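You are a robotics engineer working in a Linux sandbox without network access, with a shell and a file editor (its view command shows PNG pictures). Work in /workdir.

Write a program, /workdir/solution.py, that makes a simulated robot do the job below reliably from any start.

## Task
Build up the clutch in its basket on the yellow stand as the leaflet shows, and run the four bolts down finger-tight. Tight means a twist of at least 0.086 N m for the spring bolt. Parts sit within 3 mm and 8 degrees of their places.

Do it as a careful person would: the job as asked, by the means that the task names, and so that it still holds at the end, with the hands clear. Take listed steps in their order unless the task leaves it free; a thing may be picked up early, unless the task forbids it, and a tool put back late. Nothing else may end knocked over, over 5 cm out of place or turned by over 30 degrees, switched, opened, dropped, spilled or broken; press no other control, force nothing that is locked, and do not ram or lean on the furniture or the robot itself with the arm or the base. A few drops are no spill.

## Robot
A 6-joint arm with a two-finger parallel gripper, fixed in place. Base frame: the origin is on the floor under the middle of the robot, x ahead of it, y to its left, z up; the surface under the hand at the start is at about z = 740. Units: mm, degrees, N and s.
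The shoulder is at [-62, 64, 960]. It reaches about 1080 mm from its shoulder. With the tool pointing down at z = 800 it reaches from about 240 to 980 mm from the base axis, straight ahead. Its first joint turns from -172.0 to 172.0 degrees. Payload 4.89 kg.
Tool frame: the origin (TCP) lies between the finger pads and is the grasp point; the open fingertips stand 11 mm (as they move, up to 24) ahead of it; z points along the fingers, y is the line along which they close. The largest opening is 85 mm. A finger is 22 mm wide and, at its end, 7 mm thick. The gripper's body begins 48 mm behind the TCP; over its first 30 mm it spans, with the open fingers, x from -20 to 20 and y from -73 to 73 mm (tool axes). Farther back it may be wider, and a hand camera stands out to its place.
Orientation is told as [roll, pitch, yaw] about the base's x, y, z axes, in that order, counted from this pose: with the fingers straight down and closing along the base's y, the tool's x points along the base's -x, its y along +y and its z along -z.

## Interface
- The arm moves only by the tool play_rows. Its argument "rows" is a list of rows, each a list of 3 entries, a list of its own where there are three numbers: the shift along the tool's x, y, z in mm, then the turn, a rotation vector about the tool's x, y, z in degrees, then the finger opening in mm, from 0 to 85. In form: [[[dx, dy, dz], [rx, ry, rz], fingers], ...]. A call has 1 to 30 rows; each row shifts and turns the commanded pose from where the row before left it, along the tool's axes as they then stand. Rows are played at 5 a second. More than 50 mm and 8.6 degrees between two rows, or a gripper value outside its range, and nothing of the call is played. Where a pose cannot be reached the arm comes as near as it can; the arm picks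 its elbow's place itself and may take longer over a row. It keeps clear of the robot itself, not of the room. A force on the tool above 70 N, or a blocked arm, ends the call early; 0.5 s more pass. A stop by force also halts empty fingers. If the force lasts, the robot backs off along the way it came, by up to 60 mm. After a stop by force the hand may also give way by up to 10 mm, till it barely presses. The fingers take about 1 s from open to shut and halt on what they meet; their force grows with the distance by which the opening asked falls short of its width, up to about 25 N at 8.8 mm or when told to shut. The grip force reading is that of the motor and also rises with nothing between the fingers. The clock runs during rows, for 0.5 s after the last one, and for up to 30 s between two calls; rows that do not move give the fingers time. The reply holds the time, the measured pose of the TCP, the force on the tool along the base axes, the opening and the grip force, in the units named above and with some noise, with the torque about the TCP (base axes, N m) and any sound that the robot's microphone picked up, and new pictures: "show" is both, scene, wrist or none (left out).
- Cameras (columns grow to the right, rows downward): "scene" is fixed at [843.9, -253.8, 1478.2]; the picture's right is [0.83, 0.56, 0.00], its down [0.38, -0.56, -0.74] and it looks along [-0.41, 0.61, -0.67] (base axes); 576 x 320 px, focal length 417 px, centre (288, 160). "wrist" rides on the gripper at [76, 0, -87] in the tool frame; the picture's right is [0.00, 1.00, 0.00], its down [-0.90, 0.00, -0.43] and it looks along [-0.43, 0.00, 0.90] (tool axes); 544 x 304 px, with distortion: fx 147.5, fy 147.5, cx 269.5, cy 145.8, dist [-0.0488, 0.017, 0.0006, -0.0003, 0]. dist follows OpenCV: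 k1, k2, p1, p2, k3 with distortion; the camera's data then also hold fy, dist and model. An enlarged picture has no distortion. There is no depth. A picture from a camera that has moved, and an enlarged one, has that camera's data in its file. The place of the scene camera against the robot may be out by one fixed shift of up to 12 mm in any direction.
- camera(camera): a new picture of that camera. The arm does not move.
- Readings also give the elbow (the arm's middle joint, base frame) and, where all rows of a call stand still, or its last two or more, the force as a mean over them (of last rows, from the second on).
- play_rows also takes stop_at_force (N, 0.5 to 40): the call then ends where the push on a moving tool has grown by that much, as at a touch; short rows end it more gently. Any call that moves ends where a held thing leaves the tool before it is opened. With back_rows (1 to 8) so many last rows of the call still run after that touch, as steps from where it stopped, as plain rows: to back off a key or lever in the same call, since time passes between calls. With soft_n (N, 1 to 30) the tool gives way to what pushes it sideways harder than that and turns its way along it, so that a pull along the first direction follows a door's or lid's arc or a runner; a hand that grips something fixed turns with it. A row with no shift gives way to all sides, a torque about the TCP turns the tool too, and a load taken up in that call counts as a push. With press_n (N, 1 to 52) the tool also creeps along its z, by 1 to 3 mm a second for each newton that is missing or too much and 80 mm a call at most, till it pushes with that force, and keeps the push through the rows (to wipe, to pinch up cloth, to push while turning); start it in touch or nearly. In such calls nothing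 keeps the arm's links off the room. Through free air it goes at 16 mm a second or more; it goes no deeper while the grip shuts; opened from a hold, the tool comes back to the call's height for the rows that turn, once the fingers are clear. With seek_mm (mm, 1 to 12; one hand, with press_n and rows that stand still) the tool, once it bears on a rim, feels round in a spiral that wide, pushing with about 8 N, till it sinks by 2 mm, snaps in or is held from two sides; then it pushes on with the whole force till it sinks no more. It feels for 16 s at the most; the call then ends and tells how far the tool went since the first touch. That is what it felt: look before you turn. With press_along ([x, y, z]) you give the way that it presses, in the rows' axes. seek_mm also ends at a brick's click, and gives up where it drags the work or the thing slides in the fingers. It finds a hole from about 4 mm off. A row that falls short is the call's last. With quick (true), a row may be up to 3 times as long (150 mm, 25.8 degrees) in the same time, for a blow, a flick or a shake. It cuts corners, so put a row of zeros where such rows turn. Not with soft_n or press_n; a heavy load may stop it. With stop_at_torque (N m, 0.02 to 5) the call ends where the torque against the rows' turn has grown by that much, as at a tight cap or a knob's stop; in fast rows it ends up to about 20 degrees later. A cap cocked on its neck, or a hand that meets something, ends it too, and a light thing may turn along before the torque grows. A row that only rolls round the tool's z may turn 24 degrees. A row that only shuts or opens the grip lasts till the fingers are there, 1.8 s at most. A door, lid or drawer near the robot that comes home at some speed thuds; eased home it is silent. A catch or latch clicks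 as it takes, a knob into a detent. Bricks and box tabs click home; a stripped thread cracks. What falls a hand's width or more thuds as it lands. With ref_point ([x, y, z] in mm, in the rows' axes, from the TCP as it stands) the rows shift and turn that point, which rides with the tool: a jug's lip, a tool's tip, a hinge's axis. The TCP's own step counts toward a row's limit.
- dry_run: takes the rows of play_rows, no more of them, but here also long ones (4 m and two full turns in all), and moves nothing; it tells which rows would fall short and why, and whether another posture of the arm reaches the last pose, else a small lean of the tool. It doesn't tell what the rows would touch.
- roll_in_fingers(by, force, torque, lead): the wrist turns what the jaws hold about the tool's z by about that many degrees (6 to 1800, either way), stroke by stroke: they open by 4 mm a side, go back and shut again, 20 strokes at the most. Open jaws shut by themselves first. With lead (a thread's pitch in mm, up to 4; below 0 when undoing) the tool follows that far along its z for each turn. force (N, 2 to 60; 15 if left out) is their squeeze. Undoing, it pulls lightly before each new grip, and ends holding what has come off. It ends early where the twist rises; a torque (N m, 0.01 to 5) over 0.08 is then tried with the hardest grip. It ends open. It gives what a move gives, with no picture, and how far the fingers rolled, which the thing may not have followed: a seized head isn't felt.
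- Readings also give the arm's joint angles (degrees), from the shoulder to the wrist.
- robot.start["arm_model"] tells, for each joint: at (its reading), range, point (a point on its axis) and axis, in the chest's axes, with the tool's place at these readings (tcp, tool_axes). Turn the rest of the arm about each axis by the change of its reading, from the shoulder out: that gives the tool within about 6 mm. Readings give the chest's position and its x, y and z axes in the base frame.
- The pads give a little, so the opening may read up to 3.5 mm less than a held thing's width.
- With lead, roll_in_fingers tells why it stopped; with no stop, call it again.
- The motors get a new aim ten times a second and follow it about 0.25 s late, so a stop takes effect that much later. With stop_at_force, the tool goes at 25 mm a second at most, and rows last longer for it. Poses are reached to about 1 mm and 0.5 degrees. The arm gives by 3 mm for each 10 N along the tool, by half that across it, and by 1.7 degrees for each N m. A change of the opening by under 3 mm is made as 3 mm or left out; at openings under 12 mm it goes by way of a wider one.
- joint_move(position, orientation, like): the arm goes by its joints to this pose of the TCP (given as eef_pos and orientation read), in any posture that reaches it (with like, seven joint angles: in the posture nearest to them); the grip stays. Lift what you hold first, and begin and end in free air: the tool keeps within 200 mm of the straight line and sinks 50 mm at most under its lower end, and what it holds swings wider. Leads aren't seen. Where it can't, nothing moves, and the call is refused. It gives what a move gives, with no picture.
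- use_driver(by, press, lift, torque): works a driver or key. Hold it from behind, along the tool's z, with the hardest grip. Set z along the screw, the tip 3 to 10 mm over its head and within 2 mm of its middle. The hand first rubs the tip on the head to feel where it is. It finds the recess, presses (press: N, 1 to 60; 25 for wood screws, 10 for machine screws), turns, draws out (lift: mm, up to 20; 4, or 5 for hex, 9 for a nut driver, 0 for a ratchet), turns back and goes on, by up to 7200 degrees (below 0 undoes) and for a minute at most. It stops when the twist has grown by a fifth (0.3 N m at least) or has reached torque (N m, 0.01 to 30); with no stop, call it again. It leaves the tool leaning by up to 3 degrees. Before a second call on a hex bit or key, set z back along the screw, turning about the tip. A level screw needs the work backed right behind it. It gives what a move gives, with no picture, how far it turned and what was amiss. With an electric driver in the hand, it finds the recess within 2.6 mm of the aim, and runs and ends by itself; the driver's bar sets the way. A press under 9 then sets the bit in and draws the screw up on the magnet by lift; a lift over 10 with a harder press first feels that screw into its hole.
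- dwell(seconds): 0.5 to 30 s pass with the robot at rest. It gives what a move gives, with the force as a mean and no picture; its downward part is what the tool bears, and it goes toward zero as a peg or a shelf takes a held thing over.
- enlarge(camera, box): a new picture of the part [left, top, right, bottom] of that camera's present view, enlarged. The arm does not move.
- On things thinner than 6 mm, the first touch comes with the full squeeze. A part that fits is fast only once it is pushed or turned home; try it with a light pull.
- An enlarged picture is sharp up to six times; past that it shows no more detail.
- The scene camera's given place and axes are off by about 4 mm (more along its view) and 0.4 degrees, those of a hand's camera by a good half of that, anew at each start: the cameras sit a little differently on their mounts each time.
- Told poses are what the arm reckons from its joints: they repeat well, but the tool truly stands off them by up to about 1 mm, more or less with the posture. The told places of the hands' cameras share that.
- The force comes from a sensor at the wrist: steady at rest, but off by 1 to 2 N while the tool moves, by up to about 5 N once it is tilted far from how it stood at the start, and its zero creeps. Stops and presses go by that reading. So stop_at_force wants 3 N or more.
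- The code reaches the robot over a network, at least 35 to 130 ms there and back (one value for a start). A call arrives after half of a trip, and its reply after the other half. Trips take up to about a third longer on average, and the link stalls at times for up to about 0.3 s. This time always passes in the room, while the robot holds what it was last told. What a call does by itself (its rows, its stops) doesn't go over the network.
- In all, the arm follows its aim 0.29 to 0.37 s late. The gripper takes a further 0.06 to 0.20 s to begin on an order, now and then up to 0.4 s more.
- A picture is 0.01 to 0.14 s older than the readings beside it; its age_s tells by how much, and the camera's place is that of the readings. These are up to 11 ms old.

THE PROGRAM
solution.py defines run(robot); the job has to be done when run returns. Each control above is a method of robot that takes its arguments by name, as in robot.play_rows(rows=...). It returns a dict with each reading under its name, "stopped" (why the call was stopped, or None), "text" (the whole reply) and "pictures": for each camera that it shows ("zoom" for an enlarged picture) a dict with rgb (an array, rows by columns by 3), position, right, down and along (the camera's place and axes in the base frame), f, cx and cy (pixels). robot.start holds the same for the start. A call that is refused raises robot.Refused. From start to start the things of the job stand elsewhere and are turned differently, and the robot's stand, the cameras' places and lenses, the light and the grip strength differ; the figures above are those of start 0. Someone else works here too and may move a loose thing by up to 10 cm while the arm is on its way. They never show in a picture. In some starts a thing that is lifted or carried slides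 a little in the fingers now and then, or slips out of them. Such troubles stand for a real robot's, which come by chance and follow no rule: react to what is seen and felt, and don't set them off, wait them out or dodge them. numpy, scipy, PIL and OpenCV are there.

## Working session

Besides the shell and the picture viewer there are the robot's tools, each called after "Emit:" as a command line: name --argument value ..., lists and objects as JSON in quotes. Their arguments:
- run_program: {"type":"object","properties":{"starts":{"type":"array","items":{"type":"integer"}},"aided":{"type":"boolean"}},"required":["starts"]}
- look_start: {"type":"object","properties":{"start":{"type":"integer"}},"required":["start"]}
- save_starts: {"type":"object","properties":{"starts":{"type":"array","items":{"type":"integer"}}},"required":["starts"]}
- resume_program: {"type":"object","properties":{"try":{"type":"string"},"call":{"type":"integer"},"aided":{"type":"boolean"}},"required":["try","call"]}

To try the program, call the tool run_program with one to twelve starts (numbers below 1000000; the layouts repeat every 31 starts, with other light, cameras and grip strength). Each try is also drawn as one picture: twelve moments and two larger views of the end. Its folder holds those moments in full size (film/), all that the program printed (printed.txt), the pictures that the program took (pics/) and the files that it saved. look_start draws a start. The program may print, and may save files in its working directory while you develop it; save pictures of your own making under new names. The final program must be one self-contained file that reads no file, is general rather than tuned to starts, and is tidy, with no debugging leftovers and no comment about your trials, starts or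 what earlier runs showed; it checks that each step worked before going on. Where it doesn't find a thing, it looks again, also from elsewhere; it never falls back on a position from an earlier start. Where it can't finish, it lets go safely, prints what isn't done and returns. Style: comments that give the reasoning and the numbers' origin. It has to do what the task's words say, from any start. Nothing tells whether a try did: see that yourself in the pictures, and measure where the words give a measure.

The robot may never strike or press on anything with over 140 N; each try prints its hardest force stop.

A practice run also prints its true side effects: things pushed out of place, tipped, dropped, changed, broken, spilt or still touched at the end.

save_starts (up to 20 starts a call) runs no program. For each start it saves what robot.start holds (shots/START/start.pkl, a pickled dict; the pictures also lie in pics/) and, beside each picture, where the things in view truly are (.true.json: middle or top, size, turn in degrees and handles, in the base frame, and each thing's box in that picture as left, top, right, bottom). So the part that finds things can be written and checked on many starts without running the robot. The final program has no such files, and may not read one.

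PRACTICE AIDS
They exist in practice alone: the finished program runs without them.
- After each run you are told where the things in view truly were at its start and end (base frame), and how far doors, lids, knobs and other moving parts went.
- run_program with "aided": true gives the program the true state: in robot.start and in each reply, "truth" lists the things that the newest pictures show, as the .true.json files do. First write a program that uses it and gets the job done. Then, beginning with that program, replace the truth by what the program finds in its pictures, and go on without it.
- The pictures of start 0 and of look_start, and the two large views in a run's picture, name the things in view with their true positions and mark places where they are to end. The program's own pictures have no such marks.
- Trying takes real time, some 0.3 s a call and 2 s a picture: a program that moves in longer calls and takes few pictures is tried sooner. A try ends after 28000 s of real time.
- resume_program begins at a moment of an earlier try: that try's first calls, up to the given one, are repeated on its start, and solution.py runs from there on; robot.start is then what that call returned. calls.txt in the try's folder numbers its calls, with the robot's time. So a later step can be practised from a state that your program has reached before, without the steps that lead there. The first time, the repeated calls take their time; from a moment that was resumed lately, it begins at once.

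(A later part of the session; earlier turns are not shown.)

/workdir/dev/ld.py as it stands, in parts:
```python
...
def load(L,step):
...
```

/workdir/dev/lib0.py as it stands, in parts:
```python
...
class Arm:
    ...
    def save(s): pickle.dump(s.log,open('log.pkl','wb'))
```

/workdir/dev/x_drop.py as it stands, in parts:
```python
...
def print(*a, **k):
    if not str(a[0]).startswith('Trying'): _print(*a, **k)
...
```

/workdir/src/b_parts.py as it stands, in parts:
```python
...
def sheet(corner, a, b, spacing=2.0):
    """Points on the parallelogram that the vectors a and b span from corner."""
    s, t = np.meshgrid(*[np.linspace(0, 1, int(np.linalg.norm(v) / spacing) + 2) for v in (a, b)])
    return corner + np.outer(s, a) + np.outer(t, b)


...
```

Emit:
run_program --starts '[157,159,161,162,164,166,168,171,173,175,178,182]'

```text
start 157: the program ran to its end; ended at 1601 s after 531 calls; force stops 0; side effects: none; picture: runs/045_start157/film.png
truly, at the start (base frame, mm): clutch basket middle [416.0, 506.0, 766.0], turned -88.0 degrees; thrust washer middle [158.0, 440.0, 758.0], turned 0.0 degrees; clutch hub middle [293.0, 318.0, 772.0], turned 4.0 degrees; friction plate middle [83.0, 365.0, 758.0], turned 0.0 degrees; steel plate middle [757.0, 365.0, 758.0], turned 0.0 degrees; friction plate middle [83.0, 515.0, 758.0], turned 0.0 degrees; steel plate middle [757.0, 515.0, 758.0], turned 0.0 degrees; friction plate middle [233.0, 515.0, 758.0], turned 0.0 degrees; pressure plate middle [607.0, 515.0, 760.0], turned 0.0 degrees; lifter pin middle [662.0, 294.0, 760.0], turned 80.0 degrees; clutch spring middle [659.0, 332.0, 761.0], turned 135.0 degrees; clutch spring middle [533.0, 280.0, 752.0], turned -112.0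 degrees; clutch spring middle [388.0, 360.0, 752.0], turned -59.0 degrees; clutch spring middle [623.0, 281.0, 752.0], turned -11.0 degrees; spring bolt middle [655.0, 365.0, 764.0], turned 0.0 degrees; spring bolt middle [607.0, 413.0, 764.0], turned 0.0 degrees
truly, at the end (base frame, mm): clutch basket middle [416.0, 506.0, 766.0], turned -88.0 degrees; friction plate middle [416.0, 505.0, 783.0], turned -87.0 degrees; pressure plate middle [416.0, 506.0, 796.0], turned 3.0 degrees; lifter pin middle [416.0, 506.0, 806.0], turned 64.0 degrees; clutch spring middle [397.0, 523.0, 805.0], turned 30.0 degrees; clutch spring middle [399.0, 486.0, 805.0], turned -86.0 degrees; clutch spring middle [434.0, 488.0, 805.0], turned -139.0 degrees; clutch spring middle [433.0, 525.0, 805.0], turned 71.0 degrees; spring bolt middle [397.0, 523.0, 816.0], turned -94.0 degrees; spring bolt middle [434.0, 525.0, 816.0], turned 19.0 degrees; spring bolt middle [435.0, 488.0, 816.0], turned 69.0 degrees; spring bolt middle [398.0, 487.0, 816.0], turned 19.0 degrees; leaflet middle [425.0, 735.0, 873.0], turned 5.0 degrees; parts board middle [158.0, 440.0, 750.0], turned 0.0 degrees; parts board middle [682.0, 440.0, 752.0], turned 0.0 degrees

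start 159: the program ran to its end; ended at 2023 s after 705 calls; force stops 0; side effects: none; picture: runs/045_start159/film.png
truly, at the start (base frame, mm): clutch basket middle [588.0, 292.0, 766.0], turned -51.0 degrees; thrust washer middle [316.0, 419.0, 758.0], turned -43.0 degrees; clutch hub middle [286.0, 269.0, 772.0], turned -178.0 degrees; friction plate middle [210.0, 415.0, 758.0], turned -43.0 degrees; steel plate middle [723.0, -65.0, 758.0], turned -45.0 degrees; friction plate middle [312.0, 525.0, 758.0], turned -43.0 degrees; steel plate middle [829.0, 41.0, 758.0], turned -45.0 degrees; friction plate middle [422.0, 424.0, 758.0], turned -43.0 degrees; pressure plate middle [723.0, 147.0, 760.0], turned -45.0 degrees; lifter pin middle [605.0, -42.0, 760.0], turned 109.0 degrees; clutch spring middle [937.0, 53.0, 752.0], turned -149.0 degrees; clutch spring middle [471.0, 214.0, 752.0], turned 9.0 degrees; clutch spring middle [620.0, 149.0, 761.0], turned -142.0 degrees; clutch spring middle [619.0, -108.0, 748.0], turned -40.0 degrees; spring bolt middle [633.0, -21.0, 759.0], turned -107.0 degrees; spring bolt middle [700.0, 62.0, 759.0], turned 12.0 degrees
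truly, at the end (base frame, mm): clutch basket middle [588.0, 292.0, 766.0], turned -51.0 degrees; friction plate middle [588.0, 292.0, 783.0], turned -50.0 degrees; pressure plate middle [589.0, 292.0, 796.0], turned -50.0 degrees; lifter pin middle [589.0, 292.0, 806.0], turned 161.0 degrees; clutch spring middle [614.0, 290.0, 805.0], turned -155.0 degrees; clutch spring middle [585.0, 267.0, 805.0], turned 78.0 degrees; clutch spring middle [562.0, 295.0, 805.0], turned -140.0 degrees; clutch spring middle [591.0, 318.0, 805.0], turned -35.0 degrees; spring bolt middle [563.0, 295.0, 816.0], turned -177.0 degrees; spring bolt middle [614.0, 290.0, 816.0], turned -87.0 degrees; spring bolt middle [586.0, 267.0, 816.0], turned 58.0 degrees; spring bolt middle [591.0, 318.0, 816.0], turned -108.0 degrees; leaflet middle [740.0, 477.0, 873.0], turned -41.0 degrees; parts board middle [723.0, 41.0, 752.0], turned -45.0 degrees; parts board middle [316.0, 419.0, 750.0], turned -43.0 degrees
Trying again: no bolt is where one was seen.
Trying again: no bolt is where one was seen.
Trying again: no bolt is where one was seen.
Trying again: no bolt is where one was seen.

start 161: the program ran to its end; ended at 1929 s after 672 calls; force stops 0; side effects: none; picture: runs/045_start161/film.png
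truly, at the start (base frame, mm): clutch basket middle [407.0, 365.0, 766.0], turned 1.0 degrees; thrust washer middle [158.0, 340.0, 758.0], turned 0.0 degrees; clutch hub middle [242.0, 226.0, 772.0], turned 136.0 degrees; friction plate middle [83.0, 265.0, 758.0], turned 0.0 degrees; steel plate middle [757.0, 265.0, 758.0], turned 0.0 degrees; friction plate middle [83.0, 415.0, 758.0], turned 0.0 degrees; steel plate middle [757.0, 415.0, 758.0], turned 0.0 degrees; friction plate middle [233.0, 415.0, 758.0], turned 0.0 degrees; pressure plate middle [607.0, 415.0, 760.0], turned 0.0 degrees; lifter pin middle [595.0, 301.0, 760.0], turned -4.0 degrees; clutch spring middle [628.0, 316.0, 761.0], turned -110.0 degrees; clutch spring middle [472.0, 252.0, 752.0], turned -166.0 degrees; clutch spring middle [448.0, 478.0, 752.0], turned -3.0 degrees; clutch spring middle [644.0, 170.0, 748.0], turned -17.0 degrees; spring bolt middle [663.0, 282.0, 759.0], turned 122.0 degrees; spring bolt middle [779.0, 186.0, 750.0], turned 164.0 degrees
truly, at the end (base frame, mm): clutch basket middle [407.0, 364.0, 766.0], turned 1.0 degrees; friction plate middle [406.0, 364.0, 783.0], turned 1.0 degrees; pressure plate middle [406.0, 365.0, 796.0], turned 2.0 degrees; lifter pin middle [406.0, 364.0, 806.0], turned -53.0 degrees; clutch spring middle [425.0, 347.0, 805.0], turned -170.0 degrees; clutch spring middle [388.0, 382.0, 805.0], turned 136.0 degrees; clutch spring middle [388.0, 345.0, 805.0], turned 1.0 degrees; clutch spring middle [424.0, 383.0, 805.0], turned -136.0 degrees; spring bolt middle [388.0, 346.0, 816.0], turned -119.0 degrees; spring bolt middle [388.0, 383.0, 816.0], turned -110.0 degrees; spring bolt middle [425.0, 346.0, 816.0], turned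 -60.0 degrees; spring bolt middle [425.0, 383.0, 816.0], turned -100.0 degrees; leaflet middle [447.0, 648.0, 873.0], turned 10.0 degrees; parts board middle [158.0, 340.0, 750.0], turned 0.0 degrees; parts board middle [682.0, 340.0, 752.0], turned 0.0 degrees
Trying again: the part slipped out of the fingers.

start 162: the program ran to its end; ended at 1936 s after 670 calls; force stops 0; side effects: none; picture: runs/045_start162/film.png
truly, at the start (base frame, mm): clutch basket middle [363.0, 444.0, 766.0], turned -96.0 degrees; thrust washer middle [106.0, 426.0, 758.0], turned -4.0 degrees; clutch hub middle [177.0, 297.0, 772.0], turned -155.0 degrees; friction plate middle [27.0, 355.0, 758.0], turned -4.0 degrees; steel plate middle [707.0, 365.0, 758.0], turned 0.0 degrees; friction plate middle [36.0, 505.0, 758.0], turned -4.0 degrees; steel plate middle [707.0, 515.0, 758.0], turned 0.0 degrees; friction plate middle [186.0, 496.0, 758.0], turned -4.0 degrees; pressure plate middle [587.0, 500.0, 760.0], turned 86.0 degrees; lifter pin middle [781.0, 385.0, 760.0], turned -166.0 degrees; clutch spring middle [794.0, 724.0, 752.0], turned -112.0 degrees; clutch spring middle [463.0, 481.0, 748.0], turned 100.0 degrees; clutch spring middle [522.0, 280.0, 752.0], turned 154.0 degrees; clutch spring middle [616.0, 331.0, 761.0], turned 81.0 degrees; spring bolt middle [604.0, 378.0, 759.0], turned -148.0 degrees; spring bolt middle [808.0, 364.0, 750.0], turned -2.0 degrees
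truly, at the end (base frame, mm): clutch basket middle [363.0, 444.0, 766.0], turned -96.0 degrees; friction plate middle [363.0, 444.0, 783.0], turned -51.0 degrees; pressure plate middle [362.0, 444.0, 796.0], turned 175.0 degrees; lifter pin middle [363.0, 444.0, 806.0], turned -111.0 degrees; clutch spring middle [379.0, 424.0, 805.0], turned -146.0 degrees; clutch spring middle [383.0, 461.0, 805.0], turned -154.0 degrees; clutch spring middle [342.0, 428.0, 805.0], turned 175.0 degrees; clutch spring middle [346.0, 464.0, 805.0], turned -164.0 degrees; spring bolt middle [383.0, 460.0, 816.0], turned -165.0 degrees; spring bolt middle [347.0, 464.0, 816.0], turned 57.0 degrees; spring bolt middle [343.0, 427.0, 816.0], turned 94.0 degrees; spring bolt middle [379.0, 423.0, 816.0], turned 176.0 degrees; leaflet middle [370.0, 780.0, 873.0], turned -7.0 degrees; parts board middle [106.0, 426.0, 750.0], turned -4.0 degrees; parts board middle [632.0, 440.0, 752.0], turned 0.0 degrees
Trying again: the part slipped out of the fingers.

start 164: the program ran to its end; ended at 1889 s after 660 calls; force stops 0; side effects: none; picture: runs/045_start164/film.png
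truly, at the start (base frame, mm): clutch basket middle [425.0, 386.0, 766.0], turned -1.0 degrees; thrust washer middle [163.0, 320.0, 758.0], turned 2.0 degrees; clutch hub middle [268.0, 206.0, 772.0], turned 120.0 degrees; friction plate middle [91.0, 243.0, 758.0], turned 2.0 degrees; steel plate middle [767.0, 240.0, 758.0], turned 1.0 degrees; friction plate middle [86.0, 392.0, 758.0], turned 2.0 degrees; steel plate middle [765.0, 390.0, 758.0], turned 1.0 degrees; friction plate middle [236.0, 397.0, 758.0], turned 2.0 degrees; pressure plate middle [615.0, 388.0, 760.0], turned 1.0 degrees; lifter pin middle [627.0, 215.0, 756.0], turned 35.0 degrees; clutch spring middle [856.0, 255.0, 748.0], turned -76.0 degrees; clutch spring middle [472.0, 276.0, 752.0], turned 166.0 degrees; clutch spring middle [392.0, 223.0, 752.0], turned 157.0 degrees; clutch spring middle [859.0, 445.0, 748.0], turned -87.0 degrees; spring bolt middle [642.0, 296.0, 759.0], turned -43.0 degrees; spring bolt middle [804.0, 489.0, 748.0], turned 126.0 degrees
truly, at the end (base frame, mm): clutch basket middle [425.0, 386.0, 766.0], turned -1.0 degrees; friction plate middle [425.0, 386.0, 783.0], turned 0.0 degrees; pressure plate middle [425.0, 387.0, 796.0], turned -1.0 degrees; lifter pin middle [425.0, 386.0, 806.0], turned -97.0 degrees; clutch spring middle [443.0, 404.0, 805.0], turned 105.0 degrees; clutch spring middle [407.0, 368.0, 805.0], turned -164.0 degrees; clutch spring middle [443.0, 368.0, 805.0], turned -179.0 degrees; clutch spring middle [407.0, 405.0, 805.0], turned -90.0 degrees; spring bolt middle [444.0, 404.0, 816.0], turned -93.0 degrees; spring bolt middle [407.0, 405.0, 816.0], turned -171.0 degrees; spring bolt middle [443.0, 367.0, 816.0], turned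 -58.0 degrees; spring bolt middle [406.0, 368.0, 816.0], turned -118.0 degrees; leaflet middle [435.0, 627.0, 873.0], turned -7.0 degrees; parts board middle [691.0, 314.0, 752.0], turned 1.0 degrees; parts board middle [163.0, 320.0, 750.0], turned 2.0 degrees

start 166: the program ran to its end; ended at 1846 s after 620 calls; force stops 0; side effects: none; picture: runs/045_start166/film.png
truly, at the start (base frame, mm): clutch basket middle [415.0, 464.0, 766.0], turned 6.0 degrees; thrust washer middle [150.0, 437.0, 758.0], turned 2.0 degrees; clutch hub middle [233.0, 311.0, 772.0], turned 25.0 degrees; friction plate middle [78.0, 359.0, 758.0], turned 2.0 degrees; steel plate middle [760.0, 375.0, 758.0], turned 1.0 degrees; friction plate middle [72.0, 509.0, 758.0], turned 2.0 degrees; steel plate middle [758.0, 525.0, 758.0], turned 1.0 degrees; friction plate middle [222.0, 515.0, 758.0], turned 2.0 degrees; pressure plate middle [622.0, 516.0, 760.0], turned 89.0 degrees; lifter pin middle [839.0, 420.0, 751.0], turned 26.0 degrees; clutch spring middle [734.0, 277.0, 748.0], turned -154.0 degrees; clutch spring middle [442.0, 612.0, 752.0], turned -13.0 degrees; clutch spring middle [512.0, 514.0, 748.0], turned -176.0 degrees; clutch spring middle [611.0, 283.0, 752.0], turned -60.0 degrees; spring bolt middle [633.0, 365.0, 759.0], turned -29.0 degrees; spring bolt middle [686.0, 366.0, 759.0], turned -63.0 degrees
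truly, at the end (base frame, mm): clutch basket middle [415.0, 464.0, 766.0], turned 6.0 degrees; friction plate middle [415.0, 464.0, 783.0], turned -83.0 degrees; pressure plate middle [415.0, 464.0, 796.0], turned 97.0 degrees; lifter pin middle [415.0, 463.0, 806.0], turned 18.0 degrees; clutch spring middle [431.0, 484.0, 805.0], turned 4.0 degrees; clutch spring middle [398.0, 443.0, 805.0], turned -6.0 degrees; clutch spring middle [395.0, 479.0, 805.0], turned -174.0 degrees; clutch spring middle [435.0, 448.0, 805.0], turned -118.0 degrees; spring bolt middle [431.0, 484.0, 816.0], turned -101.0 degrees; spring bolt middle [395.0, 480.0, 816.0], turned 73.0 degrees; spring bolt middle [399.0, 444.0, 816.0], turned 53.0 degrees; spring bolt middle [435.0, 448.0, 816.0], turned 131.0 degrees; leaflet middle [395.0, 757.0, 873.0], turned -3.0 degrees; parts board middle [684.0, 449.0, 752.0], turned 1.0 degrees; parts board middle [150.0, 437.0, 750.0], turned 2.0 degrees

start 168: the program ran to its end; ended at 1976 s after 697 calls; force stops 0; side effects: none; picture: runs/045_start168/film.png
truly, at the start (base frame, mm): clutch basket middle [-10.0, 678.0, 766.0], turned 40.0 degrees; thrust washer middle [-129.0, 423.0, 758.0], turned 45.0 degrees; clutch hub middle [15.0, 446.0, 772.0], turned 42.0 degrees; friction plate middle [-129.0, 317.0, 758.0], turned 45.0 degrees; steel plate middle [354.0, 790.0, 758.0], turned 41.0 degrees; friction plate middle [-235.0, 423.0, 758.0], turned 45.0 degrees; steel plate middle [256.0, 904.0, 758.0], turned 41.0 degrees; friction plate middle [-129.0, 529.0, 758.0], turned 45.0 degrees; pressure plate middle [143.0, 806.0, 760.0], turned 41.0 degrees; lifter pin middle [306.0, 849.0, 760.0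], turned -31.0 degrees; clutch spring middle [288.0, 672.0, 757.0], turned 147.0 degrees; clutch spring middle [150.0, 468.0, 752.0], turned 19.0 degrees; clutch spring middle [181.0, 710.0, 761.0], turned -33.0 degrees; clutch spring middle [308.0, 687.0, 761.0], turned 41.0 degrees; spring bolt middle [277.0, 724.0, 764.0], turned 41.0 degrees; spring bolt middle [222.0, 740.0, 759.0], turned 154.0 degrees
truly, at the end (base frame, mm): clutch basket middle [-10.0, 678.0, 766.0], turned 40.0 degrees; friction plate middle [-10.0, 678.0, 783.0], turned 41.0 degrees; friction plate middle [-10.0, 678.0, 778.0], turned 41.0 degrees; pressure plate middle [-10.0, 678.0, 796.0], turned 40.0 degrees; lifter pin middle [-10.0, 678.0, 806.0], turned -51.0 degrees; clutch spring middle [-7.0, 704.0, 805.0], turned 97.0 degrees; clutch spring middle [-36.0, 681.0, 805.0], turned 179.0 degrees; clutch spring middle [17.0, 676.0, 805.0], turned -128.0 degrees; clutch spring middle [-12.0, 652.0, 805.0], turned 39.0 degrees; spring bolt middle [-7.0, 704.0, 816.0], turned 42.0 degrees; spring bolt middle [-12.0, 652.0, 816.0], turned 143.0 degrees; spring bolt middle [-36.0, 680.0, 816.0], turned 179.0 degrees; spring bolt middle [16.0, 676.0, 816.0], turned -83.0 degrees; leaflet middle [-193.0, 835.0, 873.0], turned 46.0 degrees; parts board middle [248.0, 798.0, 752.0], turned 41.0 degrees; parts board middle [-129.0, 423.0, 750.0], turned 45.0 degrees
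Trying again: the part slipped out of the fingers.
Trying again: the part slipped out of the fingers.
Trying again: no bolt is where one was seen.

start 171: the program ran to its end; ended at 2057 s after 750 calls; force stops 0; side effects: none; picture: runs/045_start171/film.png
truly, at the start (base frame, mm): clutch basket middle [462.0, 562.0, 766.0], turned 3.0 degrees; thrust washer middle [208.0, 490.0, 758.0], turned 0.0 degrees; clutch hub middle [303.0, 352.0, 772.0], turned 115.0 degrees; friction plate middle [133.0, 415.0, 758.0], turned 0.0 degrees; steel plate middle [828.0, 417.0, 758.0], turned 3.0 degrees; friction plate middle [133.0, 565.0, 758.0], turned 0.0 degrees; steel plate middle [821.0, 567.0, 758.0], turned 3.0 degrees; friction plate middle [283.0, 565.0, 758.0], turned 0.0 degrees; pressure plate middle [671.0, 560.0, 760.0], turned 3.0 degrees; lifter pin middle [843.0, 494.0, 760.0], turned 8.0 degrees; clutch spring middle [833.0, 323.0, 748.0], turned -177.0 degrees; clutch spring middle [544.0, 381.0, 752.0], turned -165.0 degrees; clutch spring middle [561.0, 433.0, 752.0], turned 129.0 degrees; clutch spring middle [727.0, 346.0, 761.0], turned 70.0 degrees; spring bolt middle [726.0, 412.0, 764.0], turned 3.0 degrees; spring bolt middle [724.0, 483.0, 759.0], turned 90.0 degrees
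truly, at the end (base frame, mm): clutch basket middle [462.0, 562.0, 766.0], turned 3.0 degrees; friction plate middle [461.0, 562.0, 783.0], turned -87.0 degrees; pressure plate middle [461.0, 563.0, 796.0], turned 3.0 degrees; lifter pin middle [460.0, 563.0, 806.0], turned -13.0 degrees; clutch spring middle [480.0, 546.0, 805.0], turned 44.0 degrees; clutch spring middle [444.0, 543.0, 805.0], turned -147.0 degrees; clutch spring middle [478.0, 582.0, 805.0], turned 146.0 degrees; clutch spring middle [441.0, 579.0, 805.0], turned 13.0 degrees; spring bolt middle [478.0, 582.0, 816.0], turned 86.0 degrees; spring bolt middle [444.0, 543.0, 816.0], turned -175.0 degrees; spring bolt middle [480.0, 545.0, 816.0], turned -168.0 degrees; spring bolt middle [442.0, 580.0, 816.0], turned 167.0 degrees; leaflet middle [483.0, 823.0, 873.0], turned -9.0 degrees; parts board middle [208.0, 490.0, 750.0], turned 0.0 degrees; parts board middle [750.0, 489.0, 752.0], turned 3.0 degrees
Trying again: the part slipped out of the fingers.
Trying again: the spring has moved.
Trying again: the part slipped out of the fingers.

start 173: the program ran to its end; ended at 1848 s after 590 calls; force stops 0; side effects: none; picture: runs/045_start173/film.png
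truly, at the start (base frame, mm): clutch basket middle [372.0, 377.0, 766.0], turned -6.0 degrees; thrust washer middle [108.0, 340.0, 758.0], turned 0.0 degrees; clutch hub middle [210.0, 212.0, 772.0], turned -16.0 degrees; friction plate middle [33.0, 265.0, 758.0], turned 0.0 degrees; steel plate middle [739.0, 270.0, 758.0], turned 6.0 degrees; friction plate middle [33.0, 415.0, 758.0], turned 0.0 degrees; steel plate middle [725.0, 419.0, 758.0], turned 6.0 degrees; friction plate middle [183.0, 415.0, 758.0], turned 0.0 degrees; pressure plate middle [576.0, 405.0, 760.0], turned 6.0 degrees; lifter pin middle [658.0, 257.0, 756.0], turned -64.0 degrees; clutch spring middle [633.0, 308.0, 761.0], turned 6.0 degrees; clutch spring middle [526.0, 210.0, 761.0], turned 107.0 degrees; clutch spring middle [344.0, 211.0, 752.0], turned 141.0 degrees; clutch spring middle [609.0, 257.0, 761.0], turned 151.0 degrees; spring bolt middle [718.0, 190.0, 751.0], turned -71.0 degrees; spring bolt middle [585.0, 303.0, 764.0], turned 6.0 degrees
truly, at the end (base frame, mm): clutch basket middle [372.0, 377.0, 766.0], turned -6.0 degrees; friction plate middle [372.0, 377.0, 783.0], turned 84.0 degrees; pressure plate middle [372.0, 377.0, 796.0], turned -6.0 degrees; lifter pin middle [372.0, 378.0, 806.0], turned 11.0 degrees; clutch spring middle [388.0, 356.0, 805.0], turned -44.0 degrees; clutch spring middle [356.0, 397.0, 805.0], turned 40.0 degrees; clutch spring middle [393.0, 393.0, 805.0], turned 164.0 degrees; clutch spring middle [352.0, 361.0, 805.0], turned -171.0 degrees; spring bolt middle [352.0, 361.0, 816.0], turned -130.0 degrees; spring bolt middle [356.0, 397.0, 816.0], turned -65.0 degrees; spring bolt middle [388.0, 357.0, 816.0], turned -122.0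 degrees; spring bolt middle [392.0, 393.0, 816.0], turned -56.0 degrees; leaflet middle [310.0, 631.0, 873.0], turned -5.0 degrees; parts board middle [108.0, 340.0, 750.0], turned 0.0 degrees; parts board middle [658.0, 337.0, 752.0], turned 6.0 degrees

start 175: the program ran to its end; ended at 1775 s after 581 calls; force stops 0; side effects: none; picture: runs/045_start175/film.png
truly, at the start (base frame, mm): clutch basket middle [0.0, 594.0, 766.0], turned 45.0 degrees; clutch hub middle [-22.0, 349.0, 772.0], turned -142.0 degrees; steel plate middle [312.0, 758.0, 758.0], turned 45.0 degrees; friction plate middle [-275.0, 355.0, 758.0], turned 44.0 degrees; steel plate middle [206.0, 864.0, 758.0], turned 45.0 degrees; friction plate middle [-168.0, 460.0, 758.0], turned 44.0 degrees; pressure plate middle [100.0, 758.0, 760.0], turned 45.0 degrees; lifter pin middle [206.0, 652.0, 762.0], turned 45.0 degrees; clutch spring middle [359.0, 852.0, 748.0], turned 125.0 degrees; clutch spring middle [112.0, 495.0, 752.0], turned 39.0 degrees; clutch spring middle [33.0, 697.0, 752.0], turned -44.0 degrees; clutch spring middle [193.0, 738.0, 761.0], turned -50.0 degrees; spring bolt middle [240.0, 686.0, 764.0], turned 45.0 degrees; spring bolt middle [280.0, 641.0, 759.0], turned -88.0 degrees; spring bolt middle [112.0, 534.0, 750.0], turned -162.0 degrees; spring bolt middle [212.0, 700.0, 759.0], turned -90.0 degrees
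truly, at the end (base frame, mm): clutch basket middle [0.0, 594.0, 766.0], turned 45.0 degrees; friction plate middle [0.0, 594.0, 783.0], turned -45.0 degrees; pressure plate middle [1.0, 594.0, 796.0], turned 45.0 degrees; lifter pin middle [1.0, 595.0, 806.0], turned 43.0 degrees; clutch spring middle [0.0, 620.0, 805.0], turned -143.0 degrees; clutch spring middle [1.0, 568.0, 805.0], turned 52.0 degrees; clutch spring middle [-25.0, 594.0, 805.0], turned -97.0 degrees; clutch spring middle [27.0, 594.0, 805.0], turned -109.0 degrees; spring bolt middle [0.0, 568.0, 816.0], turned 93.0 degrees; spring bolt middle [1.0, 620.0, 816.0], turned -52.0 degrees; spring bolt middle [26.0, 594.0, 816.0], turned -32.0 degrees; spring bolt middle [-26.0, 594.0, 816.0], turned 164.0 degrees; leaflet middle [-229.0, 794.0, 873.0], turned 29.0 degrees; parts board middle [206.0, 758.0, 752.0], turned 45.0 degrees; parts board middle [-169.0, 354.0, 750.0], turned 44.0 degrees

start 178: the program ran to its end; ended at 1902 s after 615 calls; force stops 0; side effects: none; picture: runs/045_start178/film.png
truly, at the start (base frame, mm): clutch basket middle [680.0, 91.0, 766.0], turned -93.0 degrees; thrust washer middle [635.0, 349.0, 758.0], turned -91.0 degrees; clutch hub middle [509.0, 217.0, 772.0], turned -168.0 degrees; friction plate middle [561.0, 425.0, 758.0], turned -91.0 degrees; steel plate middle [565.0, -257.0, 758.0], turned -90.0 degrees; friction plate middle [711.0, 423.0, 758.0], turned -91.0 degrees; steel plate middle [715.0, -257.0, 758.0], turned -90.0 degrees; friction plate middle [709.0, 273.0, 758.0], turned -91.0 degrees; pressure plate middle [715.0, -107.0, 760.0], turned -90.0 degrees; lifter pin middle [487.0, -254.0, 751.0],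 turned 121.0 degrees; clutch spring middle [546.0, -97.0, 761.0], turned 161.0 degrees; clutch spring middle [576.0, 70.0, 752.0], turned 172.0 degrees; clutch spring middle [783.0, 61.0, 752.0], turned 83.0 degrees; clutch spring middle [517.0, -155.0, 761.0], turned -90.0 degrees; spring bolt middle [621.0, -143.0, 759.0], turned -102.0 degrees; spring bolt middle [713.0, -371.0, 750.0], turned 157.0 degrees
truly, at the end (base frame, mm): clutch basket middle [680.0, 91.0, 766.0], turned -93.0 degrees; friction plate middle [680.0, 91.0, 783.0], turned -93.0 degrees; pressure plate middle [679.0, 91.0, 796.0], turned -94.0 degrees; lifter pin middle [679.0, 91.0, 806.0], turned 121.0 degrees; clutch spring middle [660.0, 74.0, 805.0], turned -139.0 degrees; clutch spring middle [697.0, 72.0, 805.0], turned 123.0 degrees; clutch spring middle [699.0, 108.0, 805.0], turned 124.0 degrees; clutch spring middle [662.0, 110.0, 805.0], turned -100.0 degrees; spring bolt middle [697.0, 72.0, 816.0], turned 164.0 degrees; spring bolt middle [660.0, 74.0, 816.0], turned 16.0 degrees; spring bolt middle [663.0, 111.0, 816.0], turned 117.0 degrees; spring bolt middle [699.0, 108.0, 816.0], turned 80.0 degrees; leaflet middle [965.0, 124.0, 873.0], turned -107.0 degrees; parts board middle [635.0, 349.0, 750.0], turned -91.0 degrees; parts board middle [640.0, -182.0, 752.0], turned -90.0 degrees

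start 182: the program ran to its end; ended at 2140 s after 752 calls; force stops 0; side effects: none; picture: runs/045_start182/film.png
truly, at the start (base frame, mm): clutch basket middle [370.0, 420.0, 766.0], turned 0.0 degrees; thrust washer middle [108.0, 390.0, 758.0], turned 0.0 degrees; clutch hub middle [219.0, 330.0, 772.0], turned -102.0 degrees; friction plate middle [33.0, 315.0, 758.0], turned 0.0 degrees; steel plate middle [707.0, 315.0, 758.0], turned 0.0 degrees; friction plate middle [33.0, 465.0, 758.0], turned 0.0 degrees; steel plate middle [707.0, 465.0, 758.0], turned 0.0 degrees; friction plate middle [183.0, 465.0, 758.0], turned 0.0 degrees; pressure plate middle [557.0, 465.0, 760.0], turned 0.0 degrees; lifter pin middle [661.0, 547.0, 751.0], turned -143.0 degrees; clutch spring middle [619.0, 231.0, 752.0], turned 30.0 degrees; clutch spring middle [328.0, 263.0, 752.0], turned -174.0 degrees; clutch spring middle [469.0, 361.0, 748.0], turned -99.0 degrees; clutch spring middle [571.0, 348.0, 761.0], turned -121.0 degrees; spring bolt middle [550.0, 227.0, 750.0], turned -26.0 degrees; spring bolt middle [700.0, 384.0, 759.0], turned -132.0 degrees
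truly, at the end (base frame, mm): clutch basket middle [370.0, 420.0, 766.0], turned 0.0 degrees; friction plate middle [370.0, 420.0, 783.0], turned -89.0 degrees; pressure plate middle [370.0, 419.0, 796.0], turned 1.0 degrees; lifter pin middle [370.0, 420.0, 806.0], turned -167.0 degrees; clutch spring middle [388.0, 402.0, 805.0], turned -31.0 degrees; clutch spring middle [353.0, 401.0, 805.0], turned -161.0 degrees; clutch spring middle [388.0, 438.0, 805.0], turned -77.0 degrees; clutch spring middle [352.0, 438.0, 805.0], turned -123.0 degrees; spring bolt middle [389.0, 401.0, 816.0], turned 104.0 degrees; spring bolt middle [388.0, 438.0, 816.0], turned -161.0 degrees; spring bolt middle [352.0, 438.0, 816.0], turned -67.0 degrees; spring bolt middle [352.0, 401.0, 816.0], turned -154.0 degrees; leaflet middle [349.0, 671.0, 873.0], turned -1.0 degrees; parts board middle [632.0, 390.0, 752.0], turned 0.0 degrees; parts board middle [108.0, 390.0, 750.0], turned 0.0 degrees
Trying again: the part slipped out of the fingers.
Trying again: the part slipped out of the fingers.
Trying again: the part slipped out of the fingers.
Trying again: no bolt is where one was seen.
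```

View /workdir/runs/045_start159/film.png

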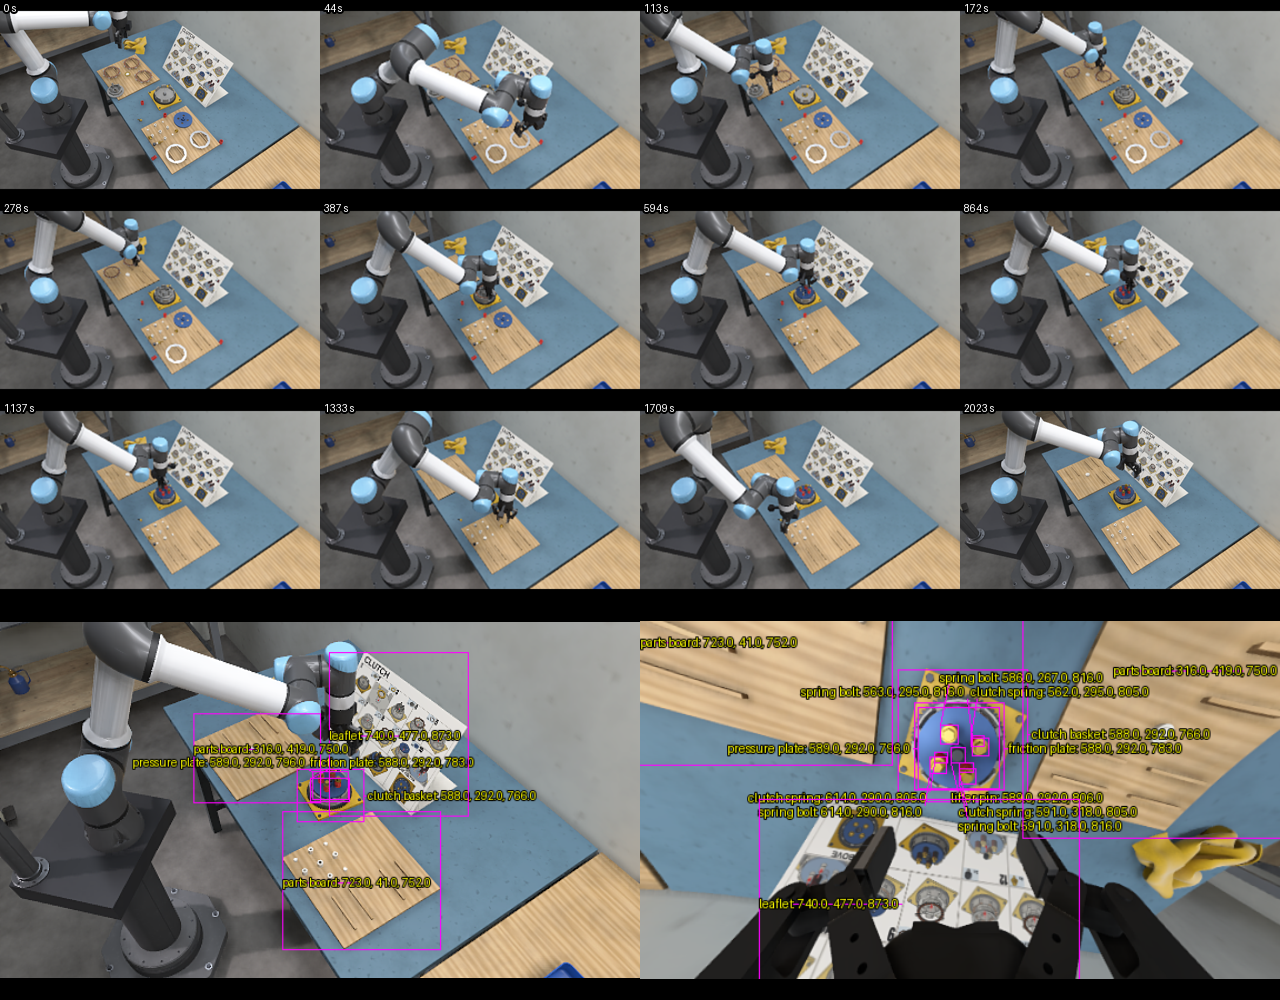

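```bash
cd /workdir; ls runs/045_start159; cat runs/045_start159/printed.txt; ls runs/045_start159/pics | wc -l; head -5 runs/045_start159/calls.txt | cut -c1-250; cat dev/sheet.py; cat dev/wrap.py
```

```text
calls.txt
film
film.png
pics
printed.txt
solution.py
Trying again: no bolt is where one was seen.
Trying again: no bolt is where one was seen.
Trying again: no bolt is where one was seen.
Trying again: no bolt is where one was seen.
456
1 1.3 s play_rows
2 5.0 s play_rows
3 5.0 s enlarge
4 5.2 s enlarge
5 8.4 s play_rows
import sys,glob,os
from PIL import Image, ImageDraw
run,lo,hi,cols,w=sys.argv[1],*map(int,sys.argv[2:6])
fs=[f for f in sorted(glob.glob('/workdir/runs/%s/pics/*_zoom.png'%run)) if lo<=int(os.path.basename(f).split('_')[0])<=hi]
h=int(w*0.57)
S=Image.new('RGB',(cols*w,((len(fs)+cols-1)//cols)*h))
for i,f in enumerate(fs):
    im=Image.open(f).convert('RGB'); im.thumbnail((w,h)); ImageDraw.Draw(im).text((4,4),os.path.basename(f),fill=(255,0,255))
    S.paste(im,((i%cols)*w,(i//cols)*h))
S.save('/workdir/dev/sheet.png'); print(len(fs))


# ======== development wrapper ========
import pickle, time, base64, zlib, traceback
np.set_printoptions(suppress=True, precision=2, linewidth=200)
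def show(T): return '%s y%.1f t%.1f' % (T[:3,3].round(1), yaw_of(T), tilt_of(T))
NAMES={'hub':'clutch hub','spring':'clutch spring','bolt':'spring bolt'}
class Dbg:
    calls=0; t=0; truth=[]; views=[]; job=None; tag=''; states={}; stops=None; tp=0
LOG=open('log.txt','w')
def say(*a): print('[%d %.0f]' % (Dbg.calls, Dbg.t), *a, flush=True, file=LOG)
class Spy:
    def __init__(s, robot): s.r=robot; s.start=robot.start; s.Refused=robot.Refused
    def __getattr__(s, name):
        f=getattr(s.r, name)
        def call(**k):
            r=f(**k); Dbg.calls+=1; Dbg.t=r.get('time', Dbg.t) or Dbg.t
            t=r.get('truth')
            if t: Dbg.truth=t['things'] if isinstance(t, dict) else t
            if name in ('roll_in_fingers',): say('ROLL', r['stopped'], '|', r['eef_pos'], r['wrist_force'], r['wrist_torque'], r['gripper_width'], '|', ' / '.join(l for l in r['text'].split('\n') if not l.startswith(('time','eef','orient','wrist','grip','grasp','joint','elbow','chest','truth')))[:300])
            elif 'seek_mm' in k: say('SEEK', r['stopped'], r['eef_pos'], r['wrist_force'], '|', ' / '.join(l for l in r['text'].split('\n') if not l.startswith(('time','eef','orient','wrist','grip','grasp','joint','elbow','chest','truth','stop','mean')))[:300])
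            elif r.get('stopped') and ('stop_at_force' not in k or 'left the' in r['stopped']): say('STOPPED', r['stopped'][:60], r['eef_pos'], 'of', len(k.get('rows', ())), 'since pick %.1f' % (Dbg.t-Dbg.tp))
            if r.get('stops so far') != Dbg.stops: Dbg.stops=r.get('stops so far') or Dbg.stops; r.get('stops so far') and say('STOPS', Dbg.stops, r['stopped'])
            if name=='play_rows':
                for n in r:
                    if n.startswith('out of reach'): say('SHORT', r[n], r['eef_pos'], r['joint angles'])
            for l in r.get('text','').split('\n'):
                if l.lower().startswith(('sound','heard','micro')): say('SOUND', l[:100])
            return r
        return call
def true(kind, p):
    c=[t for t in Dbg.truth if t['name']==NAMES.get(kind.name, kind.name)]
    if not c: return ''
    t=min(c, key=lambda t: apart(t['centre'], p))
    return 'TRUE %s y%s t%s z%s' % (t['centre'], t['yaw'], t['tilt'], t['foot_top_z'])
def wrapm(cls, name, after=None, before=None):
    f=getattr(cls, name)
    def g(self, *a, **k):
        if before: before(self, *a, **k)
        r=f(self, *a, **k)
        if after: after(self, r, *a, **k)
        return r
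    setattr(cls, name, g)
def keep(self, v, *a):
    Dbg.views.append(dict(call=Dbg.calls, png=cv2.imencode('.png', v.rgb)[1], f=v.f, centre=v.centre, told=v.told, hand=v.hand, opening=v.opening))
wrapm(Eyes, 'look', keep)
wrapm(Bench, 'calibrate', lambda s, r: say('cal', show(s.stand), s.eyes.mount, 'pads %.2f' % s.arm.pads[1,3]))
wrapm(Bench, 'survey', lambda s, r: say('survey', ' '.join('%s(%d,%d %.2f)' % (x.kind.name[:4], *x.spot[:2], x.score) for x in s.loose), 'leaflet' if len(s.leaflet) else 'NO LEAFLET'))
for c in (Disc, Turned):
    wrapm(c, 'locate', lambda s, r, v, near, g, **k: say(' locate' if not k else ' widelocate', s.name, near[:2].round(), '->', show(r[0]), 'mid', carry(r[0], s.height/2*Z).round(1), '%.2f' % r[1], true(s, r[0][:3,3])))
def lean_of(T): return np.degrees(np.arctan2(-T[2,0], -T[2,2]))
wrapm(Hand, 'choose_grip', lambda s, g, *a: say(' grip yaw %.0f lean %.0f w%.1f seat %s merit %.1f H' % (bearing(g.tool[:3,1])-90, lean_of(g.tool), g.width, g.for_seat, g.merit), g.H[:3,3].round(1), 'askew %.0f' % angle_between(g.H[:3,2], -Z)))
wrapm(Hand, 'pick', lambda s, r, g: (setattr(Dbg, 'tp', Dbg.t), say(' picked w%.1f' % s.arm.width)))
wrapm(Hand, 'set_down', lambda s, r: say(' set down', s.bench.loose[-1].spot.round(1), 'lean %.0f' % lean_of(s.arm.T)))
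def _b(s, v): Dbg.H=s.held.H.copy()
wrapm(Hand, 'in_hand', lambda s, r, v: say('  in hand moved', (s.held.H[:3,3]-Dbg.H[:3,3]).round(2), spin_of(s.held.H[:3,:3]@Dbg.H[:3,:3].T).round(1), 'share %.2f' % Dbg.bshare, 'at', carry(s.arm.T@s.held.H, s.held.kind.height/2*Z).round(1), true(s.held.kind, s.arm.p)), _b)
wrapm(Hand, 'aim', lambda s, r, goals, *a: say('  aim off', (r[:3,3]-(s.bench.stand@goals[0])[:3,3]).round(2), 'share %.2f' % Dbg.fshare))
wrapm(Hand, 'insert', lambda s, r, goals, *a, **k: say(' inserted', 'left %.1f' % ((inverse(s.bench.stand)@s.arm.T@s.held.H)[2,3]-goals[0][2,3])))
wrapm(Arm, 'feel', lambda s, r, by, **k: say('   feel', r, 'went %.1f of %.1f' % (np.linalg.norm(s.p-Dbg.p0), np.linalg.norm(by)), s.force) if r else None, lambda s, *a, **k: setattr(Dbg, 'p0', s.p))
wrapm(Bench, 'follow_stand', lambda s, r: say(' FOLLOWED stand', show(s.stand)))
TRIES=7
_best=best
def best(f):
    r=_best(f); Dbg.bshare=r[1]; Dbg.bT=r[0]; return r
wrapm(Bench, 'search_clutch', lambda s, r, kind: say(' searched clutch', kind.name, r and (r.spot.round(), round(r.score, 2)), true(kind, s.stand[:3,3])))
wrapm(Hand, 'steer', lambda s, r, T, seat: say(' steered from', show(T), 'to', show(seat), 'hand', s.arm.p.round(1)))
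wrapm(Job, 'seen_on', lambda s, r, kind, T, *a, **k: say(' confirmed', kind.name, show(Dbg.bT), '%.2f' % Dbg.bshare, 'off', (r-T)[:3,3].round(1), true(kind, (s.bench.stand@T)[:3,3])))
def _r(s, r, views, T, *a): Dbg.share=r[1]; Dbg.last=(s.name, show(T), show(r[0]), round(r[1], 2))
for c in (Disc, Turned): wrapm(c, 'refit', _r)
_fit=fit
def fit(*a, **k):
    r=_fit(*a, **k); Dbg.fshare=r[1]; return r
def _t(s, *a): Exception.__init__(s, *a); say('TROUBLE', *a, '| last best', hasattr(Dbg, 'bT') and (show(Dbg.bT), round(Dbg.bshare, 2)))
Trouble.__init__=_t
class Pk(pickle.Pickler):
    def persistent_id(s, o):
        if isinstance(o, (Disc, Turned)): return o.name
        if isinstance(o, Spy): return 'robot'
        if isinstance(o, (Job, Arm, Eyes, Bench, Hand, Sighting, Grip)): return None
def dump_state(job):
    def plain(o): return {k: v for k, v in o.__dict__.items() if not isinstance(v, (Arm, Eyes, Bench, Hand, Spy)) and k != 'reply'}
    b=plain(job.bench)
    for k in ('loose', 'doubted'): b[k]=[(x.kind.name, x.spot.copy(), x.score) for x in b[k]]
    b['fitted']=[(k.name, T) for k, T in b['fitted']]; b['fixed']=np.float32(b['fixed'])
    h=plain(job.hand); h['homes']={k.name: T for k, T in h['homes'].items()}
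    return pickle.dumps(dict(job=plain(job), arm=plain(job.arm), eyes=plain(job.eyes), bench=b, hand=h, calls=Dbg.calls))
def load_state(blob, robot):
    d=pickle.loads(blob); K={k.name: k for k in KINDS}
    job, arm, eyes, bench, hand=[c.__new__(c) for c in (Job, Arm, Eyes, Bench, Hand)]
    for o, k in ((job,'job'), (arm,'arm'), (eyes,'eyes'), (bench,'bench'), (hand,'hand')): o.__dict__.update(d[k])
    for k in ('loose', 'doubted'): setattr(bench, k, [Sighting(K[n], s, c) for n, s, c in getattr(bench, k)])
    bench.fitted=[(K[n], T) for n, T in bench.fitted]; bench.fixed=np.float64(bench.fixed)
    arm.robot=robot; eyes.arm=arm; bench.arm=hand.arm=job.arm=arm; bench.eyes=hand.eyes=job.eyes=eyes; hand.bench=job.bench=bench; job.hand=hand
    Dbg.calls=d['calls']; hand.homes={K[n]: T for n, T in hand.homes.items()}
    return job
def run(robot):
    robot=Spy(robot); Dbg.seed=int(abs(robot.start['eef_pos'][0])*10)
    job=load_state(zlib.decompress(base64.b64decode(RESUME[1])), robot) if RESUME else Job(robot)
    first=RESUME[0] if RESUME else 0
    _steps=job.steps
    def steps():
        out=[]
        for i, (name, f) in enumerate(_steps()):
            def g(i=i, name=name, f=f):
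                if i not in Dbg.states:
                    Dbg.step=i; Dbg.states[i]=dump_state(job); say('== STEP', i, name, 'cpu %.0f' % time.process_time())
                return f()
            if first <= i < LAST: out.append((name, g))
        return out
    Job.steps=lambda s: steps()
    try: job.run()
    except Exception: traceback.print_exc(file=__import__('sys').stdout); traceback.print_exc(file=LOG)
    say('END'); pickle.dump(dict(views=Dbg.views, states=Dbg.states), open('log.pkl', 'wb'))
wrapm(Hand, 'push', lambda s, r, path: say(' PUSHED', len(path), 'from', path[0][:3,3].round(), 'to', path[-1][:3,3].round(), 'ended', s.arm.p.round()))
_att=Job.attempt
def _attempt2(self, step):
    def g():
        try: return step()
        except Trouble: raise
        except Exception: say('EXCEPTION', traceback.format_exc()[-600:]); raise
    return _att(self, g)
Job.attempt=_attempt2
```

```bash
cd /workdir; grep -n roll_in runs/045_start159/calls.txt | awk '{print $1,$2}' | tr '\n' ';'; echo; ls runs/045_start159/pics | grep png | sed -n '1,3p;150,230p' | tr '\n' ' '; python3 - <<'E'
import json,glob,os
for f in sorted(glob.glob('/workdir/runs/045_start159/pics/*_zoom.json'))[95:]:
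    d=json.load(open(f)); print(os.path.basename(f)[:3], [round(v) for v in d['position']], round(d['f']), end=' | ')
E
```

```text
396:396 864.5;397:397 926.4;398:398 962.8;451:451 1137.3;452:452 1199.3;453:453 1234.0;542:542 1477.9;543:543 1540.4;544:544 1574.2;675:675 1871.4;676:676 1932.9;677:677 1966.9;
000_scene.png 000_wrist.png 003_zoom.png 531_zoom.png 532_zoom.png 534_zoom.png 536_zoom.png 538_zoom.png 540_zoom.png 553_zoom.png 555_zoom.png 557_zoom.png 560_zoom.png 572_zoom.png 574_zoom.png 576_zoom.png 578_zoom.png 585_zoom.png 591_zoom.png 594_zoom.png 604_zoom.png 606_zoom.png 608_zoom.png 610_zoom.png 612_zoom.png 616_zoom.png 617_zoom.png 619_zoom.png 620_zoom.png 622_zoom.png 623_zoom.png 625_zoom.png 626_zoom.png 630_zoom.png 632_zoom.png 634_zoom.png 639_zoom.png 640_zoom.png 641_zoom.png 644_zoom.png 645_zoom.png 646_zoom.png 648_zoom.png 650_zoom.png 652_zoom.png 654_zoom.png 656_zoom.png 658_zoom.png 663_zoom.png 664_zoom.png 665_zoom.png 667_zoom.png 669_zoom.png 671_zoom.png 673_zoom.png 674_zoom.png 676_zoom.png 677_zoom.png 679_zoom.png 680_zoom.png 682_zoom.png 683_zoom.png 686_zoom.png 688_zoom.png 690_zoom.png 692_zoom.png 705_zoom.png 707_zoom.png 709_zoom.png 711_zoom.png 719_zoom.png 726_zoom.png 728_zoom.png 741_zoom.png 743_zoom.png 745_zoom.png 747_zoom.png 749_zoom.png 751_zoom.png 757_zoom.png 763_zoom.png 765_zoom.png 334 [586, 243, 965] 748 | 341 [554, 338, 957] 888 | 343 [573, 278, 956] 888 | 345 [617, 236, 947] 457 | 347 [549, 149, 947] 674 | 349 [622, 66, 946] 457 | 351 [546, 149, 905] 892 | 360 [489, 301, 963] 743 | 368 [525, 315, 958] 888 | 370 [543, 255, 957] 888 | 372 [456, 296, 947] 457 | 374 [404, 200, 947] 676 | 377 [488, 129, 947] 457 | 379 [400, 194, 897] 892 | 386 [582, 190, 964] 746 | 394 [549, 290, 957] 888 | 396 [566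, 229, 957] 890 | 398 [712, 150, 946] 456 | 400 [633, 74, 947] 676 | 402 [694, -19, 946] 456 | 404 [690, 24, 905] 893 | 416 [719, 13, 948] 462 | 418 [655, 102, 948] 678 | 420 [730, 183, 948] 457 | 422 [777, 67, 914] 884 | 428 [535, 298, 965] 747 | 437 [577, 313, 957] 842 | 439 [594, 251, 957] 842 | 450 [577, 312, 958] 877 | 452 [594, 251, 958] 876 | 455 [656, 60, 948] 459 | 457 [566, -4, 948] 676 | 459 [610, -104, 948] 457 | 461 [550, -62, 885] 892 | 474 [721, 13, 947] 465 | 476 [656, 101, 947] 681 | 478 [730, 183, 948] 465 | 481 [730, 164, 910] 884 | 487 [488, 302, 968] 744 | 494 [526, 316, 958] 843 | 496 [544, 255, 957] 843 | 509 [525, 316, 958] 876 | 511 [543, 256, 957] 872 | 513 [424, 597, 948] 460 | 515 [314, 590, 948] 678 | 517 [285, 696, 948] 460 | 522 [235, 673, 1070] 282 | 523 [235, 673, 1070] 303 | 525 [423, 494, 1070] 281 | 526 [423, 494, 1070] 303 | 528 [610, 314, 1070] 281 | 529 [610, 314, 1070] 303 | 531 [798, 134, 1070] 282 | 532 [798, 134, 1070] 303 | 534 [594, 77, 948] 463 | 536 [504, 14, 948] 678 | 538 [548, -87, 948] 462 | 540 [538, -72, 896] 890 | 553 [728, 182, 948] 455 | 555 [653, 102, 947] 674 | 557 [718, 12, 947] 458 | 560 [718, 59, 906] 892 | 572 [718, 13, 947] 461 | 574 [654, 103, 947] 678 | 576 [728, 184, 947] 461 | 578 [775, 66, 915] 885 | 585 [584, 237, 965] 741 | 591 [553, 338, 958] 843 | 594 [573, 278, 957] 842 | 604 [553, 338, 957] 872 | 606 [574, 278, 957] 874 | 608 [524, 235, 947] 460 | 610 [427, 289, 947] 675 | 612 [460, 393, 947] 458 | 616 [204, 424, 1069] 316 | 617 [204, 424, 1069] 235 | 619 [393, 245, 1069] 315 | 620 [393, 245, 1069] 234 | 622 [580, 65, 1070] 316 | 623 [580, 65, 1070] 235 | 625 [769, -115, 1069] 315 | 626 [769, -115, 1069] 234 | 630 [389, 596, 947] 460 | 632 [280, 584, 947] 678 | 634 [246, 688, 947] 460 | 639 [590, 292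, 1170] 144 | 640 [590, 292, 1170] 144 | 641 [590, 292, 1170] 347 | 644 [590, 292, 1170] 144 | 645 [590, 292, 1170] 144 | 646 [590, 292, 1170] 346 | 648 [614, 210, 993] 179 | 650 [523, 272, 993] 260 | 652 [567, 374, 993] 179 | 654 [610, 418, 971] 437 | 656 [716, 447, 972] 651 | 658 [765, 348, 972] 434 | 663 [590, 292, 1170] 144 | 664 [590, 292, 1170] 144 | 665 [590, 292, 1170] 344 | 667 [614, 210, 994] 180 | 669 [524, 273, 994] 260 | 671 [567, 375, 994] 179 | 673 [266, 576, 1070] 297 | 674 [266, 576, 1070] 289 | 676 [454, 395, 1071] 297 | 677 [454, 395, 1071] 289 | 679 [642, 216, 1072] 298 | 680 [642, 216, 1072] 289 | 682 [830, 36, 1071] 298 | 683 [830, 36, 1071] 289 | 686 [491, 14, 949] 463 | 688 [429, 104, 949] 680 | 690 [505, 183, 949] 462 | 692 [452, 91, 900] 892 | 705 [326, 420, 947] 456 | 707 [311, 310, 947] 673 | 709 [415, 275, 947] 456 | 711 [429, 373, 911] 885 | 719 [578, 186, 966] 746 | 726 [551, 290, 957] 838 | 728 [566, 229, 958] 838 | 741 [549, 290, 958] 874 | 743 [564, 229, 958] 877 | 745 [634, 28, 948] 460 | 747 [539, -28, 948] 676 | 749 [577, -132, 948] 461 | 751 [534, -23, 909] 890 | 757 [532, 245, 958] 731 | 763 [552, 314, 958] 890 | 765 [570, 253, 958] 888 | 
```

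```bash
cd /workdir; python3 - <<'E'
from PIL import Image, ImageDraw
ns=[513,515,608,610,612,616,617,619,620,622,623,630,632,648,654,656,676,677,679,680,686,688,690,692]
w=256;h=200;cols=6
S=Image.new('RGB',(cols*w,4*h))
for i,n in enumerate(ns):
    im=Image.open('runs/045_start159/pics/%03d_zoom.png'%n).convert('RGB'); im.thumbnail((w,h)); ImageDraw.Draw(im).text((4,4),str(n),fill=(255,0,255))
    S.paste(im,((i%cols)*w,(i//cols)*h))
S.save('dev/sheet.png')
E
```

```text
(no output)
```

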